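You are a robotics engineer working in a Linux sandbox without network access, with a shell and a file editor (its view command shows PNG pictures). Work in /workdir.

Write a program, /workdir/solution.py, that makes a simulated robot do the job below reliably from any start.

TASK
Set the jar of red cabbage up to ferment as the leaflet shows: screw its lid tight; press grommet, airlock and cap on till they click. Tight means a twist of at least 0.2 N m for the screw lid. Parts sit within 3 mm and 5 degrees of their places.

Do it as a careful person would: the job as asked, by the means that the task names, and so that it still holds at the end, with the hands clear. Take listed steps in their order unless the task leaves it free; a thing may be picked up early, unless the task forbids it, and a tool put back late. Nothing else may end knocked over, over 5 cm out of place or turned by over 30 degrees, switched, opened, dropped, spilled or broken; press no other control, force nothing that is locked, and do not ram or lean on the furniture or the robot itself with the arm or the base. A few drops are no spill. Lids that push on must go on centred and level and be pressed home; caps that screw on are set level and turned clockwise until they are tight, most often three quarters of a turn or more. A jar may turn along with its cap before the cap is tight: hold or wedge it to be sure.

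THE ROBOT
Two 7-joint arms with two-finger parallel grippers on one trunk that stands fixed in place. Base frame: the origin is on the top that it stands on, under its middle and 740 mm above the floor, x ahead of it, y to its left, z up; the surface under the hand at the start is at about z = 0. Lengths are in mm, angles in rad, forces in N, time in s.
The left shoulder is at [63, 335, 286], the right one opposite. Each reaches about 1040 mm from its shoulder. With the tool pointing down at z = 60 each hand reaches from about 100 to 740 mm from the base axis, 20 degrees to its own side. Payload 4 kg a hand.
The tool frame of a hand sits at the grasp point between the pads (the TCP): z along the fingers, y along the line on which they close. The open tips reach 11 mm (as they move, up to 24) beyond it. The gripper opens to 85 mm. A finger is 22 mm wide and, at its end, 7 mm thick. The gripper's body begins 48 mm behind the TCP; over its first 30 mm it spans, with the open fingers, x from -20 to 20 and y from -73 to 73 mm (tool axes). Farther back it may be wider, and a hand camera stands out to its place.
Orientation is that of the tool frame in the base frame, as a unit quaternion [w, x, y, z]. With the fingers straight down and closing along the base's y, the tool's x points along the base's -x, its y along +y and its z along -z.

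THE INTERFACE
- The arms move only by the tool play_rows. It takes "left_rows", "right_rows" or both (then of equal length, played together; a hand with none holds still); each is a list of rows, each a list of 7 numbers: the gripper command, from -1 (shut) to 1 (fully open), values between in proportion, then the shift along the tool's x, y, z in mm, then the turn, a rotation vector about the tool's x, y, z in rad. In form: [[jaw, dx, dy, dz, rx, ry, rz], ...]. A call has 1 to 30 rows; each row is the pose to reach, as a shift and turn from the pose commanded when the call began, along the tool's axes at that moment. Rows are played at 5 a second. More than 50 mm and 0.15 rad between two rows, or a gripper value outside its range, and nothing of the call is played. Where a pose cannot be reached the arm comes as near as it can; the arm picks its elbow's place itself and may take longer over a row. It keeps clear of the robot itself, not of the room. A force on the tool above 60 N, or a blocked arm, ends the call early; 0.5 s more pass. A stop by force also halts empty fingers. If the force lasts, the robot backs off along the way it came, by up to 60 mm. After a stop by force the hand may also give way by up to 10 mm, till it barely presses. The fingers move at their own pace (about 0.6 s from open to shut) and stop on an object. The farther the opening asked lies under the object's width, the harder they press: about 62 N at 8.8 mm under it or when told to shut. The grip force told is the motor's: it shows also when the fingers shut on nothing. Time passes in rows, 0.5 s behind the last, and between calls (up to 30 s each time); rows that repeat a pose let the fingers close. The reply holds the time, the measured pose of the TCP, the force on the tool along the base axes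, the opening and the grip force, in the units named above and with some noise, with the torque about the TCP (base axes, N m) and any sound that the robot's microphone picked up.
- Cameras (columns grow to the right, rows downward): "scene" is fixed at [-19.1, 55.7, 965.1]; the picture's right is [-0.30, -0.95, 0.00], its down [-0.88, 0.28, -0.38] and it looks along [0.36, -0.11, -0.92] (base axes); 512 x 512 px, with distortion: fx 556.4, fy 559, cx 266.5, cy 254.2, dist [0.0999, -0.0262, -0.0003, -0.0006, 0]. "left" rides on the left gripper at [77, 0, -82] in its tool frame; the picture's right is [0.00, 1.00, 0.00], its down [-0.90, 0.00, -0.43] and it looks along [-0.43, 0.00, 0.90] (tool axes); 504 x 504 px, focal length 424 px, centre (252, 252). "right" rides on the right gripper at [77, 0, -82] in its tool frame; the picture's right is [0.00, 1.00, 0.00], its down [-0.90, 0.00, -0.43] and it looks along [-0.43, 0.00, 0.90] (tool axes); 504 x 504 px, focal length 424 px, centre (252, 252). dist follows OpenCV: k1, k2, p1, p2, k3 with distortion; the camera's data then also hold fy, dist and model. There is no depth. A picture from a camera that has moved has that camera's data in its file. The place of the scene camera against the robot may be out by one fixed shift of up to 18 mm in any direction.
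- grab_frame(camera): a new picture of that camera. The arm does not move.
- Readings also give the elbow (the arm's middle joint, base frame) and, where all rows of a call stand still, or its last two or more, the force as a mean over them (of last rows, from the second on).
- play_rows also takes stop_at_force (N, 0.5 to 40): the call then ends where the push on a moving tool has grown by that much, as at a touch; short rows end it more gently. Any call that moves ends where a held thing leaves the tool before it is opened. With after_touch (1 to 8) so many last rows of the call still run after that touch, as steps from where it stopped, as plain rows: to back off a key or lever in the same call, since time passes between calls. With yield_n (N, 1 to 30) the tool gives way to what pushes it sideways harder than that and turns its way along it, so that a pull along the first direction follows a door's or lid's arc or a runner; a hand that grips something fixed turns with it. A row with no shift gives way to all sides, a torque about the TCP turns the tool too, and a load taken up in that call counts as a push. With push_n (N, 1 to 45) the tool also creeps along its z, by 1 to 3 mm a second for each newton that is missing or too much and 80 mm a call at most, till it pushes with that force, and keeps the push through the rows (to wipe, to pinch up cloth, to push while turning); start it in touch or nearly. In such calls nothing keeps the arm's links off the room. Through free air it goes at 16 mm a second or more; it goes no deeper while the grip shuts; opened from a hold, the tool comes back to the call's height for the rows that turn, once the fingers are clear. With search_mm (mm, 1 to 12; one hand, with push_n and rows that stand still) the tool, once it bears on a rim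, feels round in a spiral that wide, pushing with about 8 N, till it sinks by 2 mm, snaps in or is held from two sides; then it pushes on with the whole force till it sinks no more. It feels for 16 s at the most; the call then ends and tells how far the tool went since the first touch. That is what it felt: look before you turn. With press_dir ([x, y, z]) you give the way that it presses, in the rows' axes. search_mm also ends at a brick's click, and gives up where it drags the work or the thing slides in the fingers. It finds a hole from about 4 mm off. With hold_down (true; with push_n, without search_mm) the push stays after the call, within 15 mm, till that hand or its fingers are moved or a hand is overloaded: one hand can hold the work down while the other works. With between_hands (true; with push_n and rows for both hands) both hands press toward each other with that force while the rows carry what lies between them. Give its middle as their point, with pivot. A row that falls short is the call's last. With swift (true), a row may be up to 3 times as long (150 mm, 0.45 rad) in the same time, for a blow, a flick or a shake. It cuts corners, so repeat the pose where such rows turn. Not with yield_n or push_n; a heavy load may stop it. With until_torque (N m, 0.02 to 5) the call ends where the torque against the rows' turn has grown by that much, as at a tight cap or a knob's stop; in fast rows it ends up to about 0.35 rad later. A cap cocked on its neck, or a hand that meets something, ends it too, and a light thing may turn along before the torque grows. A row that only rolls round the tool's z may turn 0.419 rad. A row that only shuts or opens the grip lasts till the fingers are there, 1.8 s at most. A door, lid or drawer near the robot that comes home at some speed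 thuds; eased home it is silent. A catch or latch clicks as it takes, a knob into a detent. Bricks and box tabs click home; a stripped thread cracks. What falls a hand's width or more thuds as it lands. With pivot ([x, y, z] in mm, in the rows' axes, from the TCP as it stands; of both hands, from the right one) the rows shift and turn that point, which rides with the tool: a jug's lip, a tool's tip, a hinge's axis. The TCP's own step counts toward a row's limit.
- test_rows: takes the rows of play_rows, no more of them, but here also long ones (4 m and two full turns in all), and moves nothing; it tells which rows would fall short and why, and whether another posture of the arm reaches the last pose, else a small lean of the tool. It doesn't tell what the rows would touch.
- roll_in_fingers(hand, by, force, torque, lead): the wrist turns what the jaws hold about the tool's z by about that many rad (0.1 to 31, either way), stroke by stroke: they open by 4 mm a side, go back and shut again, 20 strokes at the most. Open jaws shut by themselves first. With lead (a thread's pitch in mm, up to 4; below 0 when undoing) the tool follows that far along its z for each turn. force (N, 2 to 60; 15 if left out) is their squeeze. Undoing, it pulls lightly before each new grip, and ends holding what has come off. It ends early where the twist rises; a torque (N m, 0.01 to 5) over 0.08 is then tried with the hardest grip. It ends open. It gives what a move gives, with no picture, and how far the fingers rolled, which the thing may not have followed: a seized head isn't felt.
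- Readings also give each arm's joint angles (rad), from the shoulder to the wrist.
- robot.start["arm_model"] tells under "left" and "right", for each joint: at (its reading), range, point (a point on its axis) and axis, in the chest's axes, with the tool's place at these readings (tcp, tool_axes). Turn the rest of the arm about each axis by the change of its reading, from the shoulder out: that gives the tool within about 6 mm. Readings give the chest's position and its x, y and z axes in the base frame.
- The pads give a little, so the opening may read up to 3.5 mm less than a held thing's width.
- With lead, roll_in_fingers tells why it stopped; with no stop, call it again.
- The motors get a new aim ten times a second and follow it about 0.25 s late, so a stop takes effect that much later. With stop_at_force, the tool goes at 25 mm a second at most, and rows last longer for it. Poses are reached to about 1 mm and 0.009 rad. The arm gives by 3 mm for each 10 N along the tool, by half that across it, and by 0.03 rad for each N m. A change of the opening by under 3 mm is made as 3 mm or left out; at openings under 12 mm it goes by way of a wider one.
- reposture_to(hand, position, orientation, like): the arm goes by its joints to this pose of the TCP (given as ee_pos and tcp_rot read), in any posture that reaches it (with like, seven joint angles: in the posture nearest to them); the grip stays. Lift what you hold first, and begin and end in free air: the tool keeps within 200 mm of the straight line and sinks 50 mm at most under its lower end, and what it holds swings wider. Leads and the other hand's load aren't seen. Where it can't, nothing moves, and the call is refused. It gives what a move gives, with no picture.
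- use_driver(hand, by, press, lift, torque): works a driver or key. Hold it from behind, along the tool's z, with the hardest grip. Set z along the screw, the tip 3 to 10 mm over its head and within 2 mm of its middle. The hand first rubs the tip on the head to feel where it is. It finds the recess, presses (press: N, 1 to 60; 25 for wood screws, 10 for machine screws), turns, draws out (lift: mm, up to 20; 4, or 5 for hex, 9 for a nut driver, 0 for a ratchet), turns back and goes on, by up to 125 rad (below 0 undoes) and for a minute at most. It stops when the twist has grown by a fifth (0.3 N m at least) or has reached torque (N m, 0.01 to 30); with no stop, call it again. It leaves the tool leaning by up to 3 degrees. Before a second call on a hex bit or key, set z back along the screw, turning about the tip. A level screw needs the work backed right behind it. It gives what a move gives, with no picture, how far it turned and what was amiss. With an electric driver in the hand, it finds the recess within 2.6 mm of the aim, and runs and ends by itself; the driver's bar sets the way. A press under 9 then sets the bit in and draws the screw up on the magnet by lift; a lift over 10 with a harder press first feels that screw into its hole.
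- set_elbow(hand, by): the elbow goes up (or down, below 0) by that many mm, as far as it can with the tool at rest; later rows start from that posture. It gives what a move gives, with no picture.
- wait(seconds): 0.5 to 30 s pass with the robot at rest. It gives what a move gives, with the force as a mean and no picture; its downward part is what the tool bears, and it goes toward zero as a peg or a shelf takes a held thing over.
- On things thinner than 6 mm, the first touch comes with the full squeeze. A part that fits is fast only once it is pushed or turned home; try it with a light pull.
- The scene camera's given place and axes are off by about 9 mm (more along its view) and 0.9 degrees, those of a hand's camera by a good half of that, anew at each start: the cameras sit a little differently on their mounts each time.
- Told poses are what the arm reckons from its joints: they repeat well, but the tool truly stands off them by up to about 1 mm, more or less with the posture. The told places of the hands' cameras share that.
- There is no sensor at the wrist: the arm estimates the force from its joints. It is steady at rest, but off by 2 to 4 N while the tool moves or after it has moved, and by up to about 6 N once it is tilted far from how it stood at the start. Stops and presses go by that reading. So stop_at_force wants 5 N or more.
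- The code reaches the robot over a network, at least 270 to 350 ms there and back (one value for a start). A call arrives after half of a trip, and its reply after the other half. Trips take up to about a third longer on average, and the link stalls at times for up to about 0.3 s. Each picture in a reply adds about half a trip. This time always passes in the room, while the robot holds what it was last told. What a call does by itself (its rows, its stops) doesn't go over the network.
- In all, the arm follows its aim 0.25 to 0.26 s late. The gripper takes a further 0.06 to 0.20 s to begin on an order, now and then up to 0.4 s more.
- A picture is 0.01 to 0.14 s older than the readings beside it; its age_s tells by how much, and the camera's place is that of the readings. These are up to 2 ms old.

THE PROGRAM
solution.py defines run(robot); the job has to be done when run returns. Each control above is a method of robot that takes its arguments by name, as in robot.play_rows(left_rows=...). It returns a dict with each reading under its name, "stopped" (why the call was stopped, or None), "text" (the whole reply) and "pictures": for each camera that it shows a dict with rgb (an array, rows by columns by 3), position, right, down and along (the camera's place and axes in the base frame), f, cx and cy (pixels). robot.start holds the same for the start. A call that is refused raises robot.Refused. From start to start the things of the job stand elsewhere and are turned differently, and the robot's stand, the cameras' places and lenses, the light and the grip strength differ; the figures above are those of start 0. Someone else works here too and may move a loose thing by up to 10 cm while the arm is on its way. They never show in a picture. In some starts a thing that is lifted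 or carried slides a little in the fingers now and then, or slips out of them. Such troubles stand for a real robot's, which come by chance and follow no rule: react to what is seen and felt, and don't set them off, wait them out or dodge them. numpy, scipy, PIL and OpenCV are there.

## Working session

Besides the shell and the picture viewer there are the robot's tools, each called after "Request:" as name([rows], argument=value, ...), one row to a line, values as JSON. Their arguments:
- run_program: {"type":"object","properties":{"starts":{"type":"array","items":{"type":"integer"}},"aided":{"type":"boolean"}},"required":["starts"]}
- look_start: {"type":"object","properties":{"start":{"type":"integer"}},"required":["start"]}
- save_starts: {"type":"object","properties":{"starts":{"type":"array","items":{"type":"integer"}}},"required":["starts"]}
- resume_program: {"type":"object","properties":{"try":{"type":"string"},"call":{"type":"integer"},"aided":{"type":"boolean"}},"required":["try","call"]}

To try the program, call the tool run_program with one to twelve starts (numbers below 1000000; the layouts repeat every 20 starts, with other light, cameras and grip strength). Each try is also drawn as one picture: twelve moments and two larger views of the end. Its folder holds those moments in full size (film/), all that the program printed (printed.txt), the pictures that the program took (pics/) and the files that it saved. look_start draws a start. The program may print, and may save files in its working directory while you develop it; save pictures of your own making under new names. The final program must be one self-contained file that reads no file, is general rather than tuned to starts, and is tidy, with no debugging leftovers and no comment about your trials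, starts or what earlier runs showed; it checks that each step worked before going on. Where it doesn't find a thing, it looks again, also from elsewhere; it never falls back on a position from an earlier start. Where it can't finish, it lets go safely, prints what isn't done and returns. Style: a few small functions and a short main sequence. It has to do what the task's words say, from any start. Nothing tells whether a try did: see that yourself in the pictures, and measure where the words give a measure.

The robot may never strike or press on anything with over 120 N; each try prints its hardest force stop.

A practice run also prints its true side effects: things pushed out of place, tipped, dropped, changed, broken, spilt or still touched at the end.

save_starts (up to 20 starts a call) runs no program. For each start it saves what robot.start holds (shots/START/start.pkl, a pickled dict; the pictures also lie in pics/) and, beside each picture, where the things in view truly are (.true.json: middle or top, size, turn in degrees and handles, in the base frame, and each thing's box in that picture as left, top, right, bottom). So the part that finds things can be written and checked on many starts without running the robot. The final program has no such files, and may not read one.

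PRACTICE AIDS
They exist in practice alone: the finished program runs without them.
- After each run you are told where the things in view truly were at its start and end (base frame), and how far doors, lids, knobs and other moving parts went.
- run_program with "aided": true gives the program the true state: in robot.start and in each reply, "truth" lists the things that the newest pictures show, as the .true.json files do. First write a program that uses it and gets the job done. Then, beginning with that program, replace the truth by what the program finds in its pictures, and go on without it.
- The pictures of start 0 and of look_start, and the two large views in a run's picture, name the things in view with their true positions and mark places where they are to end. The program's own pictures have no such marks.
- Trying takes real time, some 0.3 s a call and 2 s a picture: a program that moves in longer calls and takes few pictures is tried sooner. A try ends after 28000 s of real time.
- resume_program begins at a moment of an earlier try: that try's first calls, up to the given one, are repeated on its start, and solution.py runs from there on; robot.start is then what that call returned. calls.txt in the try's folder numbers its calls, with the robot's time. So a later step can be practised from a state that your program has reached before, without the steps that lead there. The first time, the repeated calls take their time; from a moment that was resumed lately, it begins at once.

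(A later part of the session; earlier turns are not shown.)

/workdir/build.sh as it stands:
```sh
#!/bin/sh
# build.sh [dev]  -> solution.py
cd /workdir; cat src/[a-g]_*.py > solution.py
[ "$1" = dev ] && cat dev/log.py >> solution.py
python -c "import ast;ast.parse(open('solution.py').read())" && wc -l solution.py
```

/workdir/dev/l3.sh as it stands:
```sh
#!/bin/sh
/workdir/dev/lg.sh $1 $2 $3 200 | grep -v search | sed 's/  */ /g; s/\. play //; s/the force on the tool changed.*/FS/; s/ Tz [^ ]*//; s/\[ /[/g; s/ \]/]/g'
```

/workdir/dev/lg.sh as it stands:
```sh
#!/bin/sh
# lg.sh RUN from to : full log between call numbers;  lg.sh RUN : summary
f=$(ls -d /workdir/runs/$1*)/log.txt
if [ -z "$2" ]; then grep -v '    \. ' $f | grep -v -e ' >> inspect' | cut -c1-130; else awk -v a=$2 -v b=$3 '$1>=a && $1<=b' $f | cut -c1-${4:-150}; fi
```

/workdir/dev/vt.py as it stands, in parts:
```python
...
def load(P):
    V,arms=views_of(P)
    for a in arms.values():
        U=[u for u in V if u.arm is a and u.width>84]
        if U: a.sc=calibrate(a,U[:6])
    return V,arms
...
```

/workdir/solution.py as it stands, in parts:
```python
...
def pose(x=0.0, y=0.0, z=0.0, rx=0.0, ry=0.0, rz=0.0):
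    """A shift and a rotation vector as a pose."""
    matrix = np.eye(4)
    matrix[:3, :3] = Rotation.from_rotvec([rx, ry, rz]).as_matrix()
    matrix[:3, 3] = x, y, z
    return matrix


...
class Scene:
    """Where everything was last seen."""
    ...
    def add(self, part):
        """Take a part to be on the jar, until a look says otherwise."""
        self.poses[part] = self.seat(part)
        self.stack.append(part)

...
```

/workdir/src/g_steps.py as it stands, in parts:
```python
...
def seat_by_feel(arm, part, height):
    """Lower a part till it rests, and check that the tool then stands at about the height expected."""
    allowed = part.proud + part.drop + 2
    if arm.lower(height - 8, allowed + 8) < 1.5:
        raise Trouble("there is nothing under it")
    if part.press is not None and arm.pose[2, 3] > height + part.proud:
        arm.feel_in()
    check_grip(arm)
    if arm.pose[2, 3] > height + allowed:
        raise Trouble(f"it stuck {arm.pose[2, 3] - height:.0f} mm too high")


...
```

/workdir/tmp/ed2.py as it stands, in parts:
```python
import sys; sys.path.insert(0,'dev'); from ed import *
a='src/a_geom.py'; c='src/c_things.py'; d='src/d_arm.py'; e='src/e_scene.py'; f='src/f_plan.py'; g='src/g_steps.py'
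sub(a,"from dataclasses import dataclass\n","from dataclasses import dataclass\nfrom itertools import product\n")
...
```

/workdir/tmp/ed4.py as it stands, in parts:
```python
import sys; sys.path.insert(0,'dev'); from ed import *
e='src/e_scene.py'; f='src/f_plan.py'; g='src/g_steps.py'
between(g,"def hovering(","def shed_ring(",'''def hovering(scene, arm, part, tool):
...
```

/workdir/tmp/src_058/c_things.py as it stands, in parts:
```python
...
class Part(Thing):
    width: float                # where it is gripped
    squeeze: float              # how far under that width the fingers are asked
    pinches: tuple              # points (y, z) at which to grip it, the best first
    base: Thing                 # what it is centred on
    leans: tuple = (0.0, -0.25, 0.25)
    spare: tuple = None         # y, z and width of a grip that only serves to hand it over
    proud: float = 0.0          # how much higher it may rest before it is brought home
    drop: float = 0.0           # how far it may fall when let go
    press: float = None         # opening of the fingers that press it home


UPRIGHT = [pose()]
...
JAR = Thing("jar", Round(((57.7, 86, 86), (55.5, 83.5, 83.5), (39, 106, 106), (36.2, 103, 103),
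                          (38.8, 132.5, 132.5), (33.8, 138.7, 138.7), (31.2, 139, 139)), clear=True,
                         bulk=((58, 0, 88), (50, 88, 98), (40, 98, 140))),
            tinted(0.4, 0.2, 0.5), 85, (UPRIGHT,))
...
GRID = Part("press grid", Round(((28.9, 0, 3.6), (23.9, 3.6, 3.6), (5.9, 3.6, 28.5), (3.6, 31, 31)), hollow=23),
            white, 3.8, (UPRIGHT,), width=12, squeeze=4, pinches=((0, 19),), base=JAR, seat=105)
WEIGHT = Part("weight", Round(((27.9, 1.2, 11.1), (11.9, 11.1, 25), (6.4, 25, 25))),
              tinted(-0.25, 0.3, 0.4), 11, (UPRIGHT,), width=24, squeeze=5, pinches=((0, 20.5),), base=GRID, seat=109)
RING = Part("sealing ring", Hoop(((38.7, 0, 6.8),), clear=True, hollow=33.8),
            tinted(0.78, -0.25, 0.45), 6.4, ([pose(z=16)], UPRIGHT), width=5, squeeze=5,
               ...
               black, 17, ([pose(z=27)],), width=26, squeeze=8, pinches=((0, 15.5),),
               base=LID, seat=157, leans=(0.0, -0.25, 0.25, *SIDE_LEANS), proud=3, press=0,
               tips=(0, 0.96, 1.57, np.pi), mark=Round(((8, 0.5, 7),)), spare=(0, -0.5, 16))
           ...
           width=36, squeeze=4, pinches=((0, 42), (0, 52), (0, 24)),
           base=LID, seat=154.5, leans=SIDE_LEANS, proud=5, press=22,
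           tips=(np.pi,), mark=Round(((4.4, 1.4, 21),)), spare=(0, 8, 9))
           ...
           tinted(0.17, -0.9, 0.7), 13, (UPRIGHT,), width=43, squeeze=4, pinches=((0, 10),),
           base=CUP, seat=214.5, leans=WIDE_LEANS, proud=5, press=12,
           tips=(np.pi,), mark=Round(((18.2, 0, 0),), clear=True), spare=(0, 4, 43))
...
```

```bash
cd /workdir && for r in 062 063 064; do echo == $r; dev/lg.sh $r 33 90 220 | grep -v "search\|grab\|repo\|w 85" | sed 's/  */ /g' | cut -c1-150; done
```

```text
== 062
 33 976 . play r [300.9 64.8 255.1] F [-0.9 -1.6 1.9] Tz 0.06 w 11.5 g0 q [-0.1 -0. ] stop the force on the tool changed by as 
 34 978 . play r [300.5 64.5 255. ] F [-0.2 -1.3 5.3] Tz -0.02 w 11.5 g0 q [-0.1 -0. ] 
 35 980 . play r [300.6 64.3 254.9] F [-1.5 -0.1 7.9] Tz -0.11 w 11.5 g0 q [-0.1 -0. ] 
 36 981 . play r [300.4 64.5 254.8] F [-1.4 -1.3 11.3] Tz -0.11 w 11.5 g0 q [-0.1 -0. ] 
 37 983 . play r [300.6 64.6 254.6] F [-1.9 -1. 14.6] Tz -0.1 w 11.5 g0 q [-0.1 -0. ] 
 38 984 . play r [300.4 64.6 254.6] F [-1. -0.3 17.1] Tz -0.16 w 11.5 g0 q [-0.1 -0. ] 
 39 986 . play r [300.3 64.9 254.5] F [-1.3 -1.2 22.1] Tz -0.16 w 11.5 g0 q [-0.1 -0. ] 
 40 987 . play r [300.7 64.7 253.3] F [ 0.1 -2.4 25.1] Tz -0.06 w 12.1 g0 q [-0.1 -0. ] snap 
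 41 990 . play r [300.8 64.5 254.7] F [ 0.1 -0.7 1.9] Tz -0.18 w 11.5 g0 q [-0.1 -0. ] 
 42 992 . play r [300.5 63.9 314.8] F [0.6 0.1 0.8] Tz -0.15 w 11.5 g0 q [-0.1 -0. ] 
 42 992 >> inspect right airlock cap 
 43 994 . play r [300.7 64.2 340.4] F [-0.3 -1. -0.7] Tz -0.08 w 11.5 g0 q [-0.1 -0. ] 
 46 997 fit pic13 screw lid 0.59 moved [-0.5 -0.1 0. ] tilt 0.0 err [-0.5 -0.3 0. ] true [301.0, 65.0, 142.0] tilt 0
 46 997 fit pic13 airlock cap 0.70/69/71 moved [-0.2 -0.6 0. ] tilt 0.0 err [-0.7 -0.9 0. ] true [301.0, 65.0, 222.0] tilt 0
== 063
 33 989 . play l [287.5 -28.2 266.6] F [-0.3 -0.5 0.5] Tz -0.34 w 12.4 g0 q [0. 0.] 
 34 991 . play l [287.4 -28.3 255.3] F [-0.1 -0.3 1.2] Tz -0.08 w 12.4 g0 q [0. 0.] stop the force on the tool changed by as 
 35 993 . play l [287.5 -28.4 255.2] F [-0.2 0.1 4.1] Tz -0.07 w 12.4 g0 q [0. 0.] 
 36 994 . play l [287.6 -28.3 255. ] F [ 0.4 -0.9 7.4] Tz -0.08 w 12.4 g0 q [0. 0.] 
 37 996 . play l [287.7 -28.5 254.9] F [-0.9 1.2 11.7] Tz -0.08 w 12.4 g0 q [0. 0.] 
 38 997 . play l [287.8 -28.3 254.8] F [-0.8 0.8 15. ] Tz -0.08 w 12.4 g0 q [0. 0.] 
 39 998 . play l [287.6 -28.4 254.7] F [-1.5 1.5 18.8] Tz -0.08 w 12.4 g0 q [0. 0.] 
 40 1000 . play l [287.6 -28.3 254.5] F [-1.6 1. 24.2] Tz -0.1 w 12.4 g0 q [0. 0.] 
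 41 1001 . play l [287.7 -28. 253.6] F [-1.9 1.5 26.4] Tz -0.04 w 12.7 g0 q [0. 0.] snap 
 42 1004 . play l [287.6 -28.3 254.8] F [ 0.2 -1.1 0.6] Tz -0.11 w 12.4 g0 q [0. 0.] 
 43 1007 . play l [286.9 -27.1 315.8] F [ 0.2 -0.1 0.3] Tz -0.29 w 12.4 g0 q [0. 0.] 
 43 1007 >> inspect left airlock cap 
 44 1008 . play l [287.3 -27.7 340.4] F [ 1.7 -1.1 -0.9] Tz -0.17 w 12.4 g0 q [0. 0.] 
 47 1011 fit pic13 screw lid 0.54 moved [0.1 0.1 0. ] tilt 0.0 err [ 1.7 -0.8 0. ] true [285.0, -28.0, 142.0] tilt 0
 47 1011 fit pic13 airlock cap 0.68/67/70 moved [-0. 0.3 1. ] tilt 0.0 err [ 1.7 -0.5 1. ] true [285.0, -28.0, 222.0] tilt 0
== 064
 33 982 . play l [285.5 -25.5 266.2] F [-0.5 2.4 1.6] Tz 0.24 w 11.7 g0 q [-0. -0.] 
 34 984 . play l [285.9 -26.4 255.2] F [0. 2. 2.7] Tz 0.23 w 11.7 g0 q [-0. -0.] stop the force on the tool changed by as 
 35 986 . play l [286. -26.6 255.1] F [-0.1 2.1 5.4] Tz 0.23 w 11.7 g0 q [-0. -0.] 
 36 987 . play l [286.2 -26.9 254.9] F [-0.6 3.2 9.2] Tz 0.22 w 11.7 g0 q [-0. -0.] 
 37 989 . play l [286.1 -26.8 254.7] F [-0.3 2.9 12.6] Tz 0.2 w 11.7 g0 q [-0. -0.] 
 38 990 . play l [286. -26.3 253.8] F [-0.8 3.9 15.3] Tz 0.22 w 11.7 g0 q [-0. -0.] snap 
 39 992 . play l [286.1 -25.9 254.9] F [0. 0.9 0.3] Tz 0.19 w 11.7 g0 q [-0. -0.] 
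 40 995 . play l [286.3 -25.6 315. ] F [ 1.3 0.9 -3.4] Tz 0.17 w 11.7 g0 q [-0. -0.] 
 40 995 >> inspect left airlock cap 
 41 997 . play l [286.3 -26. 340.2] F [ 0.3 -0.3 -2.4] Tz -0.05 w 11.7 g0 q [-0. -0.] 
 44 999 fit pic13 screw lid 0.58 moved [-0.2 -0.2 0. ] tilt 0.0 err [0.9 0.8 0. ] true [285.0, -27.0, 142.0] tilt 0
 44 999 fit pic13 airlock cap 0.68/68/72 moved [0.2 0. 1. ] tilt 0.0 err [1.1 0.8 1. ] true [285.0, -27.0, 222.0] tilt 0
```

```bash
cd /workdir && ./build.sh dev >/dev/null; cat > tmp/offs.py <<'EOF'
import sys,glob,pickle,numpy as np,collections
np.set_printoptions(suppress=True,precision=1,linewidth=200)
N={'press grid':'grid','stoneware weight':'weight','sealing ring':'ring','screw lid':'lid','grommet':'grommet','airlock cup':'cup','float':'float','airlock cap':'cap'}
out=collections.defaultdict(list)
for d in sorted(sum((glob.glob(f'/workdir/runs/{r}*') for r in sys.argv[1:]),[])):
    P=pickle.load(open(d+'/pics.pkl','rb')); last={}; 
    for p in P:
        t=p['truth']; t=t.get('things',t) if isinstance(t,dict) else t
        T={x['name']:x for x in t if 'centre' in x}
        ref=T.get('jar of red cabbage')
        if not ref: continue
        for k,n in N.items():
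            if k in T and np.hypot(*(np.array(T[k]['centre'])-ref['centre'])[:2])<10 and p['load'] is None:
                last[n]=(np.array(T[k]['centre'])-[*ref['centre'][:2],0],T[k]['tilt'],d[-12:])
    for n,v in last.items(): out[n].append(v)
for n,v in out.items():
    o=np.array([x[0] for x in v]); r=np.hypot(*o[:,:2].T); i=np.argsort(-r)[:5]
    print('%-8s n%d mean'%(n,len(v)),o.mean(0),'sd',o.std(0),'z',o[:,2].min(),o[:,2].max(),'tilt',max(x[1] for x in v),'worst',[(round(r[k],1),v[k][2][-3:]) for k in i])
EOF
python tmp/offs.py 057 058 059 060 | sed 's/np.float64//g'
```

```text
grid     n42 mean [ -0.1  -0.  121. ] sd [0.8 1.1 0. ] z 121.0 121.0 tilt 0 worst [((2.2), '117'), ((2.2), '112'), ((2.2), '138'), ((2.2), '135'), ((2.0), '124')]
weight   n42 mean [ -0.3  -0.  122. ] sd [1.1 1.3 0. ] z 122.0 122.0 tilt 0 worst [((3.2), '112'), ((2.8), '135'), ((2.2), '109'), ((2.2), '111'), ((2.2), '127')]
ring     n42 mean [ -0.   -0.1 137. ] sd [0.6 0.6 0. ] z 137.0 137.0 tilt 0 worst [((1.4), '106'), ((1.4), '116'), ((1.4), '131'), ((1.0), '108'), ((1.0), 't14')]
lid      n42 mean [  0.   0. 142.] sd [0. 0. 0.] z 142.0 142.0 tilt 0 worst [((0.0), 'rt1'), ((0.0), '106'), ((0.0), '107'), ((0.0), '108'), ((0.0), '109')]
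grommet  n42 mean [  0.   0. 166.] sd [0.2 0.2 0.3] z 166.0 168.0 tilt 0 worst [((1.4), '106'), ((0.0), 'rt1'), ((0.0), '107'), ((0.0), '108'), ((0.0), '109')]
cup      n42 mean [  0.   0. 190.] sd [0.2 0.2 0.2] z 190.0 191.0 tilt 0 worst [((1.4), '106'), ((0.0), 'rt1'), ((0.0), '107'), ((0.0), '108'), ((0.0), '109')]
float    n42 mean [  0.3   0.  204.1] sd [0.7 0.8 0.4] z 204.0 206.0 tilt 0 worst [((2.2), '106'), ((2.2), '132'), ((2.2), '140'), ((2.2), '135'), ((2.0), 'rt1')]
cap      n42 mean [  0.   0. 222.] sd [0.2 0.2 0.2] z 222.0 223.0 tilt 0 worst [((1.4), '106'), ((0.0), 'rt1'), ((0.0), '107'), ((0.0), '108'), ((0.0), '109')]
```

```bash
cd /workdir && cat > tmp/offs2.py <<'EOF'
import sys,glob,pickle,numpy as np,collections
np.set_printoptions(suppress=True,precision=2,linewidth=200)
rows=[]
def T_(p):
    t=p['truth']; return {x['name']:np.array(x['centre'],float) for x in t if 'centre' in x}
for d in sorted(sum((glob.glob(f'/workdir/runs/{r}*') for r in sys.argv[1:]),[])):
    P=pickle.load(open(d+'/pics.pkl','rb')); r={}
    for i,p in enumerate(P):
        T=T_(p); J=T.get('jar of red cabbage')
        for f in p.get('fits',[]):
            held=p['load'] is not None
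            if f[0]=='jar' and 'ej' not in r: r['ej']=(f[4][:2,3]-J[:2]); r['ej0']=f[1][:2,3]-J[:2]; r['x']=p['R'][:2,0]; r['side']=p['side']
            if f[0]=='press grid' and J is not None and 'press grid' in T:
                e=(f[4]@[0,0,15.5,1])[:2]-T['press grid'][:2]
                if held and 'og' not in r: r['eg']=e
                elif not held and 'press grid' in p['stack'] and 'og' not in r: r['og']=T['press grid'][:2]-J[:2]; r['eg2']=e; r['mg']=f[4][:2,3]-f[1][:2,3]
                elif held: r['eg3']=e; r['og2']=T['press grid'][:2]-J[:2]
            if f[0]=='weight' and J is not None and 'stoneware weight' in T:
                e=(f[4]@[0,0,12.5,1])[:2]-T['stoneware weight'][:2]
                if held: r['ew']=e
                elif 'weight' in p['stack']: r['ow']=T['stoneware weight'][:2]-J[:2]; r['mw']=f[4][:2,3]-f[1][:2,3]; r['og3']=T['press grid'][:2]-J[:2] if 'press grid' in T else np.full(2,np.nan)
        if 'screw lid' in p['stack'] and 'stoneware weight' in T and J is not None: r['owe']=T['stoneware weight'][:2]-J[:2]
    r['d']=d[-3:]; rows.append(r)
def A(k):
    o=[]
    for r in rows:
        x=r['x']/np.linalg.norm(r['x']); o.append([r[k]@x,r[k]@[-x[1],x[0]]] if k in r else [np.nan]*2)
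    return np.array(o)
def S(n,a): print('%-26s mean'%n,np.nanmean(a,0),'sd',np.nanstd(a,0),'rms %.2f'%np.sqrt(np.nanmean(np.sum(a**2,1))))
for k in 'ej0 ej eg eg2 eg3 ew og og2 og3 ow owe'.split(): S(k,A(k))
S('ej-eg',A('ej')-A('eg')); S('og-(ej-eg)',A('og')-A('ej')+A('eg')); S('ej0-eg',A('ej0')-A('eg')); S('ow-og',A('ow')-A('og')); S('og3-og',A('og3')-A('og'));S('owe-ow',A('owe')-A('ow'))
EOF
python tmp/offs2.py 057 058 059 060
```

```text
ej0                        mean [0.14 0.09] sd [0.68 0.7 ] rms 0.99
ej                         mean [-0.13 -0.01] sd [0.61 0.62] rms 0.88
eg                         mean [-0.09  0.12] sd [0.55 0.61] rms 0.84
eg2                        mean [0.13 0.1 ] sd [0.57 0.67] rms 0.90
eg3                        mean [0.13 0.09] sd [0.66 0.71] rms 0.99
ew                         mean [-0.02  0.1 ] sd [0.59 0.62] rms 0.86
og                         mean [-0.09  0.01] sd [0.59 0.62] rms 0.86
og2                        mean [-0.09  0.01] sd [0.59 0.62] rms 0.86
og3                        mean [-0.1   0.03] sd [0.9 0.9] rms 1.28
ow                         mean [-0.15  0.06] sd [0.95 1.05] rms 1.42
owe                        mean [-0.23  0.23] sd [1.18 1.17] rms 1.70
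ej-eg                      mean [-0.04 -0.13] sd [0.52 0.45] rms 0.70
og-(ej-eg)                 mean [-0.05  0.13] sd [0.59 0.53] rms 0.80
ej0-eg                     mean [ 0.23 -0.03] sd [0.72 0.75] rms 1.07
ow-og                      mean [-0.06  0.06] sd [0.62 0.84] rms 1.05
og3-og                     mean [-0.01  0.02] sd [0.56 0.63] rms 0.85
owe-ow                     mean [-0.08  0.17] sd [0.64 0.75] rms 1.00
```

```bash
cd /workdir && cat > tmp/offs3.py <<'EOF'
import sys,glob,pickle,numpy as np
for r in sys.argv[1:]:
    P=pickle.load(open(glob.glob(f'/workdir/runs/{r}*')[0]+'/pics.pkl','rb')); last=None; s=r+': '
    for p in P[12:]:
        T={x['name']:np.array(x['centre'],int) for x in p['truth'] if 'centre' in x}; J=T.get('jar of red cabbage')
        if J is None: continue
        o=tuple(tuple((T[k]-J)[:2].tolist()) if k in T and abs((T[k]-J)[:2]).max()<10 and T[k][2]<125 else None for k in('press grid','stoneware weight'))
        if o!=last and any(o): s+=f"[{p['stack'][-1][:6]}{'*' if p['load'] is not None else ''} J{J[0]},{J[1]} {o[0]} {o[1]}] ".replace(', ',',')
        if any(o): last=o
    print(s)
EOF
python tmp/offs3.py 058_start112 060_start135 057_start109 058_start111 059_start127 058_start117 060_start138 059_start124
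```

```text
058_start112: [press  J332,-77 (-1,0) None] [weight J332,-77 (-2,-1) (-2,-1)] [screw  J333,-77 (-2,-1) (-3,-1)] 
060_start135: [press  J318,-42 (0,0) None] [weight J318,-42 (-1,1) (-1,1)] [screw  J318,-42 (-1,2) (-2,2)] [screw  J318,-42 (-1,2) (-1,3)] [gromme J318,-42 (-1,2) (-1,1)] [airloc J318,-42 (-1,2) (-2,2)] 
057_start109: [press  J306,48 (-1,-1) None] [weight J306,48 (-1,-1) (0,-1)] [sealin J306,47 (0,-1) (-1,-2)] 
058_start111: [press  J326,-54 (-1,0) None] [weight J326,-54 (-1,0) (-1,0)] [screw  J326,-55 (-1,1) (-2,1)] [screw  J327,-54 (-1,0) (-2,0)] [gromme J327,-54 (-1,0) (-2,1)] [gromme J327,-54 (-1,0) (-2,0)] [airloc J327,-54 (-1,0) (-2,1)] 
059_start127: [press  J332,-30 (0,0) None] [weight J332,-30 (-1,-1) (-1,-1)] [screw  J333,-30 (-1,-1) (-2,-1)] 
058_start117: [press  J309,-63 (0,-1) None] [weight J309,-63 (0,-2) (0,-2)] [screw  J309,-63 (1,-2) (0,-3)] [screw  J310,-64 (1,-2) (0,-2)] 
060_start138: [press  J285,-114 (-1,0) None] [weight J285,-114 (-2,0) (-2,0)] [screw  J286,-115 (-2,1) (-2,1)] 
059_start124: [press  J297,-6 (1,-1) None] [weight J297,-6 (1,-2) (1,-2)] [sealin J297,-6 (1,-2) (0,-3)] [screw  J298,-6 (0,-2) (-1,-3)] [screw  J299,-7 (0,-2) (0,-2)] 
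```

```bash
cd /workdir && python - <<'EOF'
import sys; sys.path.insert(0,'dev'); from ed import *
sub('src/c_things.py','''    press: float = None         # opening of the fingers that press it home
''','''    snug: bool = False          # whether it may have to be felt into place
    press: float = None         # opening of the fingers that press it home
''')
sub('src/c_things.py','''(UPRIGHT,), width=24, squeeze=5, pinches=((0, 20.5),), base=GRID, seat=109)''','''(UPRIGHT,), width=24, squeeze=5, pinches=((0, 20.5),),
              base=JAR, seat=109, snug=True)''')
sub('src/c_things.py','proud=3, press=0,','proud=3, snug=True, press=0,')
sub('src/c_things.py','proud=5, press=22,','proud=5, snug=True, press=22,')
sub('src/c_things.py','proud=5, press=12,','proud=5, snug=True, press=12,')
sub('src/g_steps.py','''    if part.press is not None and arm.pose[2, 3] > height + part.proud:''','''    if part.snug and arm.pose[2, 3] > height + max(part.proud, 2):''')
EOF
dev/res.sh 8 7 && cat >> solution.py <<'EOF'
_i2 = Scene.__init__
def _i3(self, robot): _i2(self, robot); self.sounds.add("pop")
Scene.__init__ = _i3
EOF
```

```text
(no output)
```

Request:
resume_program(try="057_start106", call=330, aided=true)

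```text
start 106: the program ran to its end; ended at 1039 s after 54 calls; force stops 0; side effects: none; picture: runs/065_start106/film.png
truly, at the start (base frame, mm): jar of red cabbage middle [284.0, -27.0, 70.0], turned -68.0 degrees; press grid middle [90.0, -75.0, 16.0], turned -113.0 degrees; stoneware weight middle [473.0, -132.0, 13.0], turned -168.0 degrees; sealing ring middle [222.0, 115.0, 19.0], turned -85.0 degrees; float middle [132.0, 222.0, 17.0], turned 87.0 degrees; screw lid middle [211.0, -250.0, 22.0], turned 170.0 degrees; grommet middle [334.0, 97.0, 36.0], turned -85.0 degrees; airlock cup middle [319.0, 245.0, 18.0], turned -50.0 degrees; airlock cap middle [290.0, 326.0, 8.0], turned -120.0 degrees; leaflet middle [529.0, 130.0, 133.0], turned -90.0 degrees; drying rest middle [267.0, 118.0, 17.0], turned -85.0 degrees; leaflet middle [721.0, 180.0, 133.0], turned 90.0 degrees
truly, at the end (base frame, mm): jar of red cabbage middle [285.0, -27.0, 70.0], turned -71.0 degrees; screw lid middle [285.0, -27.0, 142.0], turned -22.0 degrees; grommet middle [286.0, -27.0, 166.0], turned -94.0 degrees; airlock cup middle [286.0, -27.0, 190.0], turned 143.0 degrees; airlock cap middle [286.0, -27.0, 222.0], turned -118.0 degrees; knurled nut middle [255.0, -490.0, 205.0], turned -90.0 degrees; copper hopper middle [255.0, -490.0, 144.0], turned -90.0 degrees; coffee mill middle [255.0, -490.0, 103.0], turned -90.0 degrees; grounds drawer middle [237.0, -490.0, 44.0], turned -90.0 degrees; scrap tray middle [240.0, -655.0, 14.0], turned -90.0 degrees
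```

Request:
resume_program(try="059_start126", call=331, aided=true)

```text
start 126: the program ran to its end; ended at 1057 s after 55 calls; force stops 0; side effects: none; picture: runs/066_start126/film.png
truly, at the start (base frame, mm): jar of red cabbage middle [284.0, -27.0, 70.0], turned -68.0 degrees; press grid middle [90.0, -75.0, 16.0], turned -113.0 degrees; stoneware weight middle [473.0, -132.0, 13.0], turned -168.0 degrees; sealing ring middle [222.0, 115.0, 19.0], turned -85.0 degrees; float middle [132.0, 222.0, 17.0], turned 87.0 degrees; screw lid middle [211.0, -250.0, 22.0], turned 170.0 degrees; grommet middle [334.0, 97.0, 36.0], turned -85.0 degrees; airlock cup middle [319.0, 245.0, 18.0], turned -50.0 degrees; airlock cap middle [290.0, 326.0, 8.0], turned -120.0 degrees; leaflet middle [529.0, 130.0, 133.0], turned -90.0 degrees; drying rest middle [267.0, 118.0, 17.0], turned -85.0 degrees; leaflet middle [721.0, 180.0, 133.0], turned 90.0 degrees
truly, at the end (base frame, mm): jar of red cabbage middle [285.0, -28.0, 70.0], turned -68.0 degrees; screw lid middle [285.0, -28.0, 142.0], turned -18.0 degrees; grommet middle [285.0, -28.0, 166.0], turned -88.0 degrees; airlock cup middle [285.0, -28.0, 190.0], turned 150.0 degrees; airlock cap middle [285.0, -28.0, 222.0], turned -121.0 degrees; knurled nut middle [255.0, -490.0, 205.0], turned -90.0 degrees; copper hopper middle [255.0, -490.0, 144.0], turned -90.0 degrees; coffee mill middle [255.0, -490.0, 103.0], turned -90.0 degrees; grounds drawer middle [237.0, -490.0, 44.0], turned -90.0 degrees; scrap tray middle [240.0, -655.0, 14.0], turned -90.0 degrees
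```

```bash
cd /workdir && for r in 065 066; do echo == $r; dev/lg.sh $r 32 90 220 | grep -v "search\|grab\|repo\|w 85" | sed 's/  */ /g; s/ Tz [^ ]*//; s/ q \[[^]]*\]//' | cut -c1-120; done
```

```text
== 065
 32 1000 fit pic12 screw lid 0.59 moved [ 0.9 -0.6 0. ] tilt 0.0 err [1.1 0.8 0. ] true [285.0, -27.0, 142.0] tilt 0
 32 1000 fit pic12 airlock cap 0.69/68/72 moved [ 0.3 0.3 -1.5] tilt 0.0 err [0.4 0. 1. ] true [286.0, -26.0, 222.0] til
 33 1002 . play l [285.8 -26.1 266.3] F [0.1 1.1 0.7] w 12.5 g0 
 34 1004 . play l [286. -26.3 253.8] F [0.8 1.8 5.4] w 12.5 g0 stop 
 35 1005 . play l [286. -26.3 253.7] F [0.4 2.7 9.3] w 12.5 g0 
 36 1006 . play l [286.2 -26.2 253.7] F [-1. 2.4 13. ] w 12.5 g0 
 37 1008 . play l [286.2 -26.2 253.6] F [-1.8 3.8 18.8] w 12.5 g0 
 38 1009 . play l [286.1 -26.1 253.4] F [-1. 3.5 21.9] w 12.5 g0 
 39 1011 . play l [286.1 -26.1 253.4] F [-1.5 4.4 25.8] w 12.5 g1 
 40 1012 . play l [286. -26. 253.3] F [-0.3 4. 29.2] w 12.5 g0 
 41 1013 . play l [286.1 -25.9 253.3] F [-1.5 3.7 32.8] w 12.7 g1 
 42 1015 . play l [286. -25.9 253.2] F [-0.8 3.3 35.9] w 12.7 g1 
 43 1016 . play l [286. -25.9 253.2] F [-1.2 4. 39.7] w 12.7 g2 
 44 1018 . play l [285.9 -25.8 253.2] F [-0.7 3.8 44.6] w 12.7 g2 
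 45 1020 . play l [285.9 -25.6 253.3] F [-2.8 3.6 47.6] w 11.7 g3 
 46 1021 . play l [285.7 -25.6 253.3] F [-2. 3.5 50.7] w 11.7 g3 
 47 1023 . play l [286.2 -26.5 253.7] F [0.2 2. 5.1] w 11.2 g1 
 48 1025 . play l [285.8 -26.1 263. ] F [ 0.7 -0.1 -3.2] w 10.9 g0 the held thing left the tool; the co
 48 1025 >> inspect left airlock cap 
 49 1027 . play l [285.5 -25.7 340.5] F [ 0.7 0.2 -0.4] w 10.9 g0 
 51 1029 . play l [285.9 -26.2 284.3] F [-0.3 1.3 0.1] w 84.8 g0 
 52 1029 fit pic13 screw lid 0.60 moved [ 0.2 -0.1 0. ] tilt 0.0 err [1.2 0.6 0. ] true [285.0, -27.0, 142.0] tilt 0
 52 1029 fit pic13 airlock cap 0.69/69/72 moved [0.3 0.3 1.2] tilt 0.0 err [0.5 1. 1.2] true [286.0, -27.0, 222.0] tilt 
 53 1032 . play l [285.9 -26.1 340.2] F [ 0.1 1.4 -2.6] w 84.8 g0 
== 066
 32 1013 fit pic12 screw lid 0.54 moved [ 0.4 -0.3 0. ] tilt 0.0 err [ 1.6 -0.6 0. ] true [285.0, -28.0, 142.0] tilt 0
 32 1013 fit pic12 airlock cap 0.68/67/69 moved [ 0.1 0.3 -1.4] tilt 0.0 err [ 1.7 -0.3 1.1] true [285.0, -28.0, 222.0] 
 33 1015 . play l [286.3 -28.2 266.8] F [ 0.8 -1. 0.3] w 11.9 g0 
 34 1018 . play l [286.4 -28.9 253.9] F [ 0.2 -0.8 1.6] w 11.9 g0 stop the force on the tool changed by as 
 35 1019 . play l [286.4 -28.9 253.8] F [ 0.1 -0.3 4.4] w 11.9 g0 
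 36 1021 . play l [286.4 -28.7 253.7] F [ 0.1 -1. 7.7] w 11.9 g0 
 37 1022 . play l [286.4 -28.8 253.6] F [-0.4 -0.2 11.5] w 11.9 g0 
 38 1024 . play l [286.4 -28.8 253.6] F [-1.1 0.6 15.7] w 11.9 g0 
 39 1025 . play l [286.4 -28.8 253.5] F [-1.8 2.1 21.1] w 11.9 g0 
 40 1027 . play l [286.4 -28.7 253.4] F [-1.7 1.3 24.7] w 12.4 g0 
 41 1028 . play l [286.1 -28.6 253.4] F [-0.4 0.9 27.9] w 12.4 g0 
 42 1030 . play l [286.1 -28.9 253.2] F [-0.6 1.6 31.4] w 12.4 g1 
 43 1031 . play l [286.1 -28.7 253.2] F [-0.4 0.7 34.9] w 12.4 g1 
 44 1032 . play l [286.1 -28.7 253.2] F [-0.6 1.3 38.4] w 12.4 g1 
 45 1034 . play l [286.2 -28.7 253.1] F [-0.9 2.1 42. ] w 12.7 g2 
 46 1036 . play l [286.2 -28.5 253.1] F [-0.8 2. 46.9] w 12.7 g2 
 47 1037 . play l [286.1 -28.4 253.1] F [-1. 1.2 49.8] w 12.7 g2 
 48 1040 . play l [286.8 -28.7 254.1] F [-0.8 0.5 0.6] w 11.9 g0 
 49 1042 . play l [287.1 -28.2 313.9] F [ 0.6 -0.6 1.3] w 11.9 g0 
 49 1042 >> inspect left airlock cap 
 50 1044 . play l [287. -28.6 339.9] F [1. 0.3 0. ] w 11.9 g0 
 53 1047 fit pic13 screw lid 0.54 moved [ 0.1 -0.2 0. ] tilt 0.0 err [ 1.7 -0.7 0. ] true [285.0, -28.0, 142.0] tilt 0
 53 1047 fit pic13 airlock cap 0.69/68/70 moved [-0.1 0.3 0.7] tilt 0.0 err [ 1.6 -0.4 0.7] true [285.0, -28.0, 222.0] t
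```

```bash
cd /workdir && ls && cat build.sh && wc -l src/* && cat dev/res.sh
```

```text
build.sh
dev
log.txt
pics
runs
shots
solution.py
src
start0
tmp
#!/bin/sh
# build.sh [dev]  -> solution.py
cd /workdir; cat src/[a-g]_*.py > solution.py
[ "$1" = dev ] && cat dev/log.py >> solution.py
python -c "import ast;ast.parse(open('solution.py').read())" && wc -l solution.py
   95 src/a_geom.py
  250 src/b_vision.py
  114 src/c_things.py
  137 src/d_arm.py
  213 src/e_scene.py
  166 src/f_plan.py
  373 src/g_steps.py
 1348 total
#!/bin/sh
# res.sh N SKIP : dev build that begins with N parts on the jar and skips the first SKIP parts
cd /workdir; ./build.sh dev >/dev/null; echo "_resume($1, $2)" >> solution.py; python -c "import solution"
```

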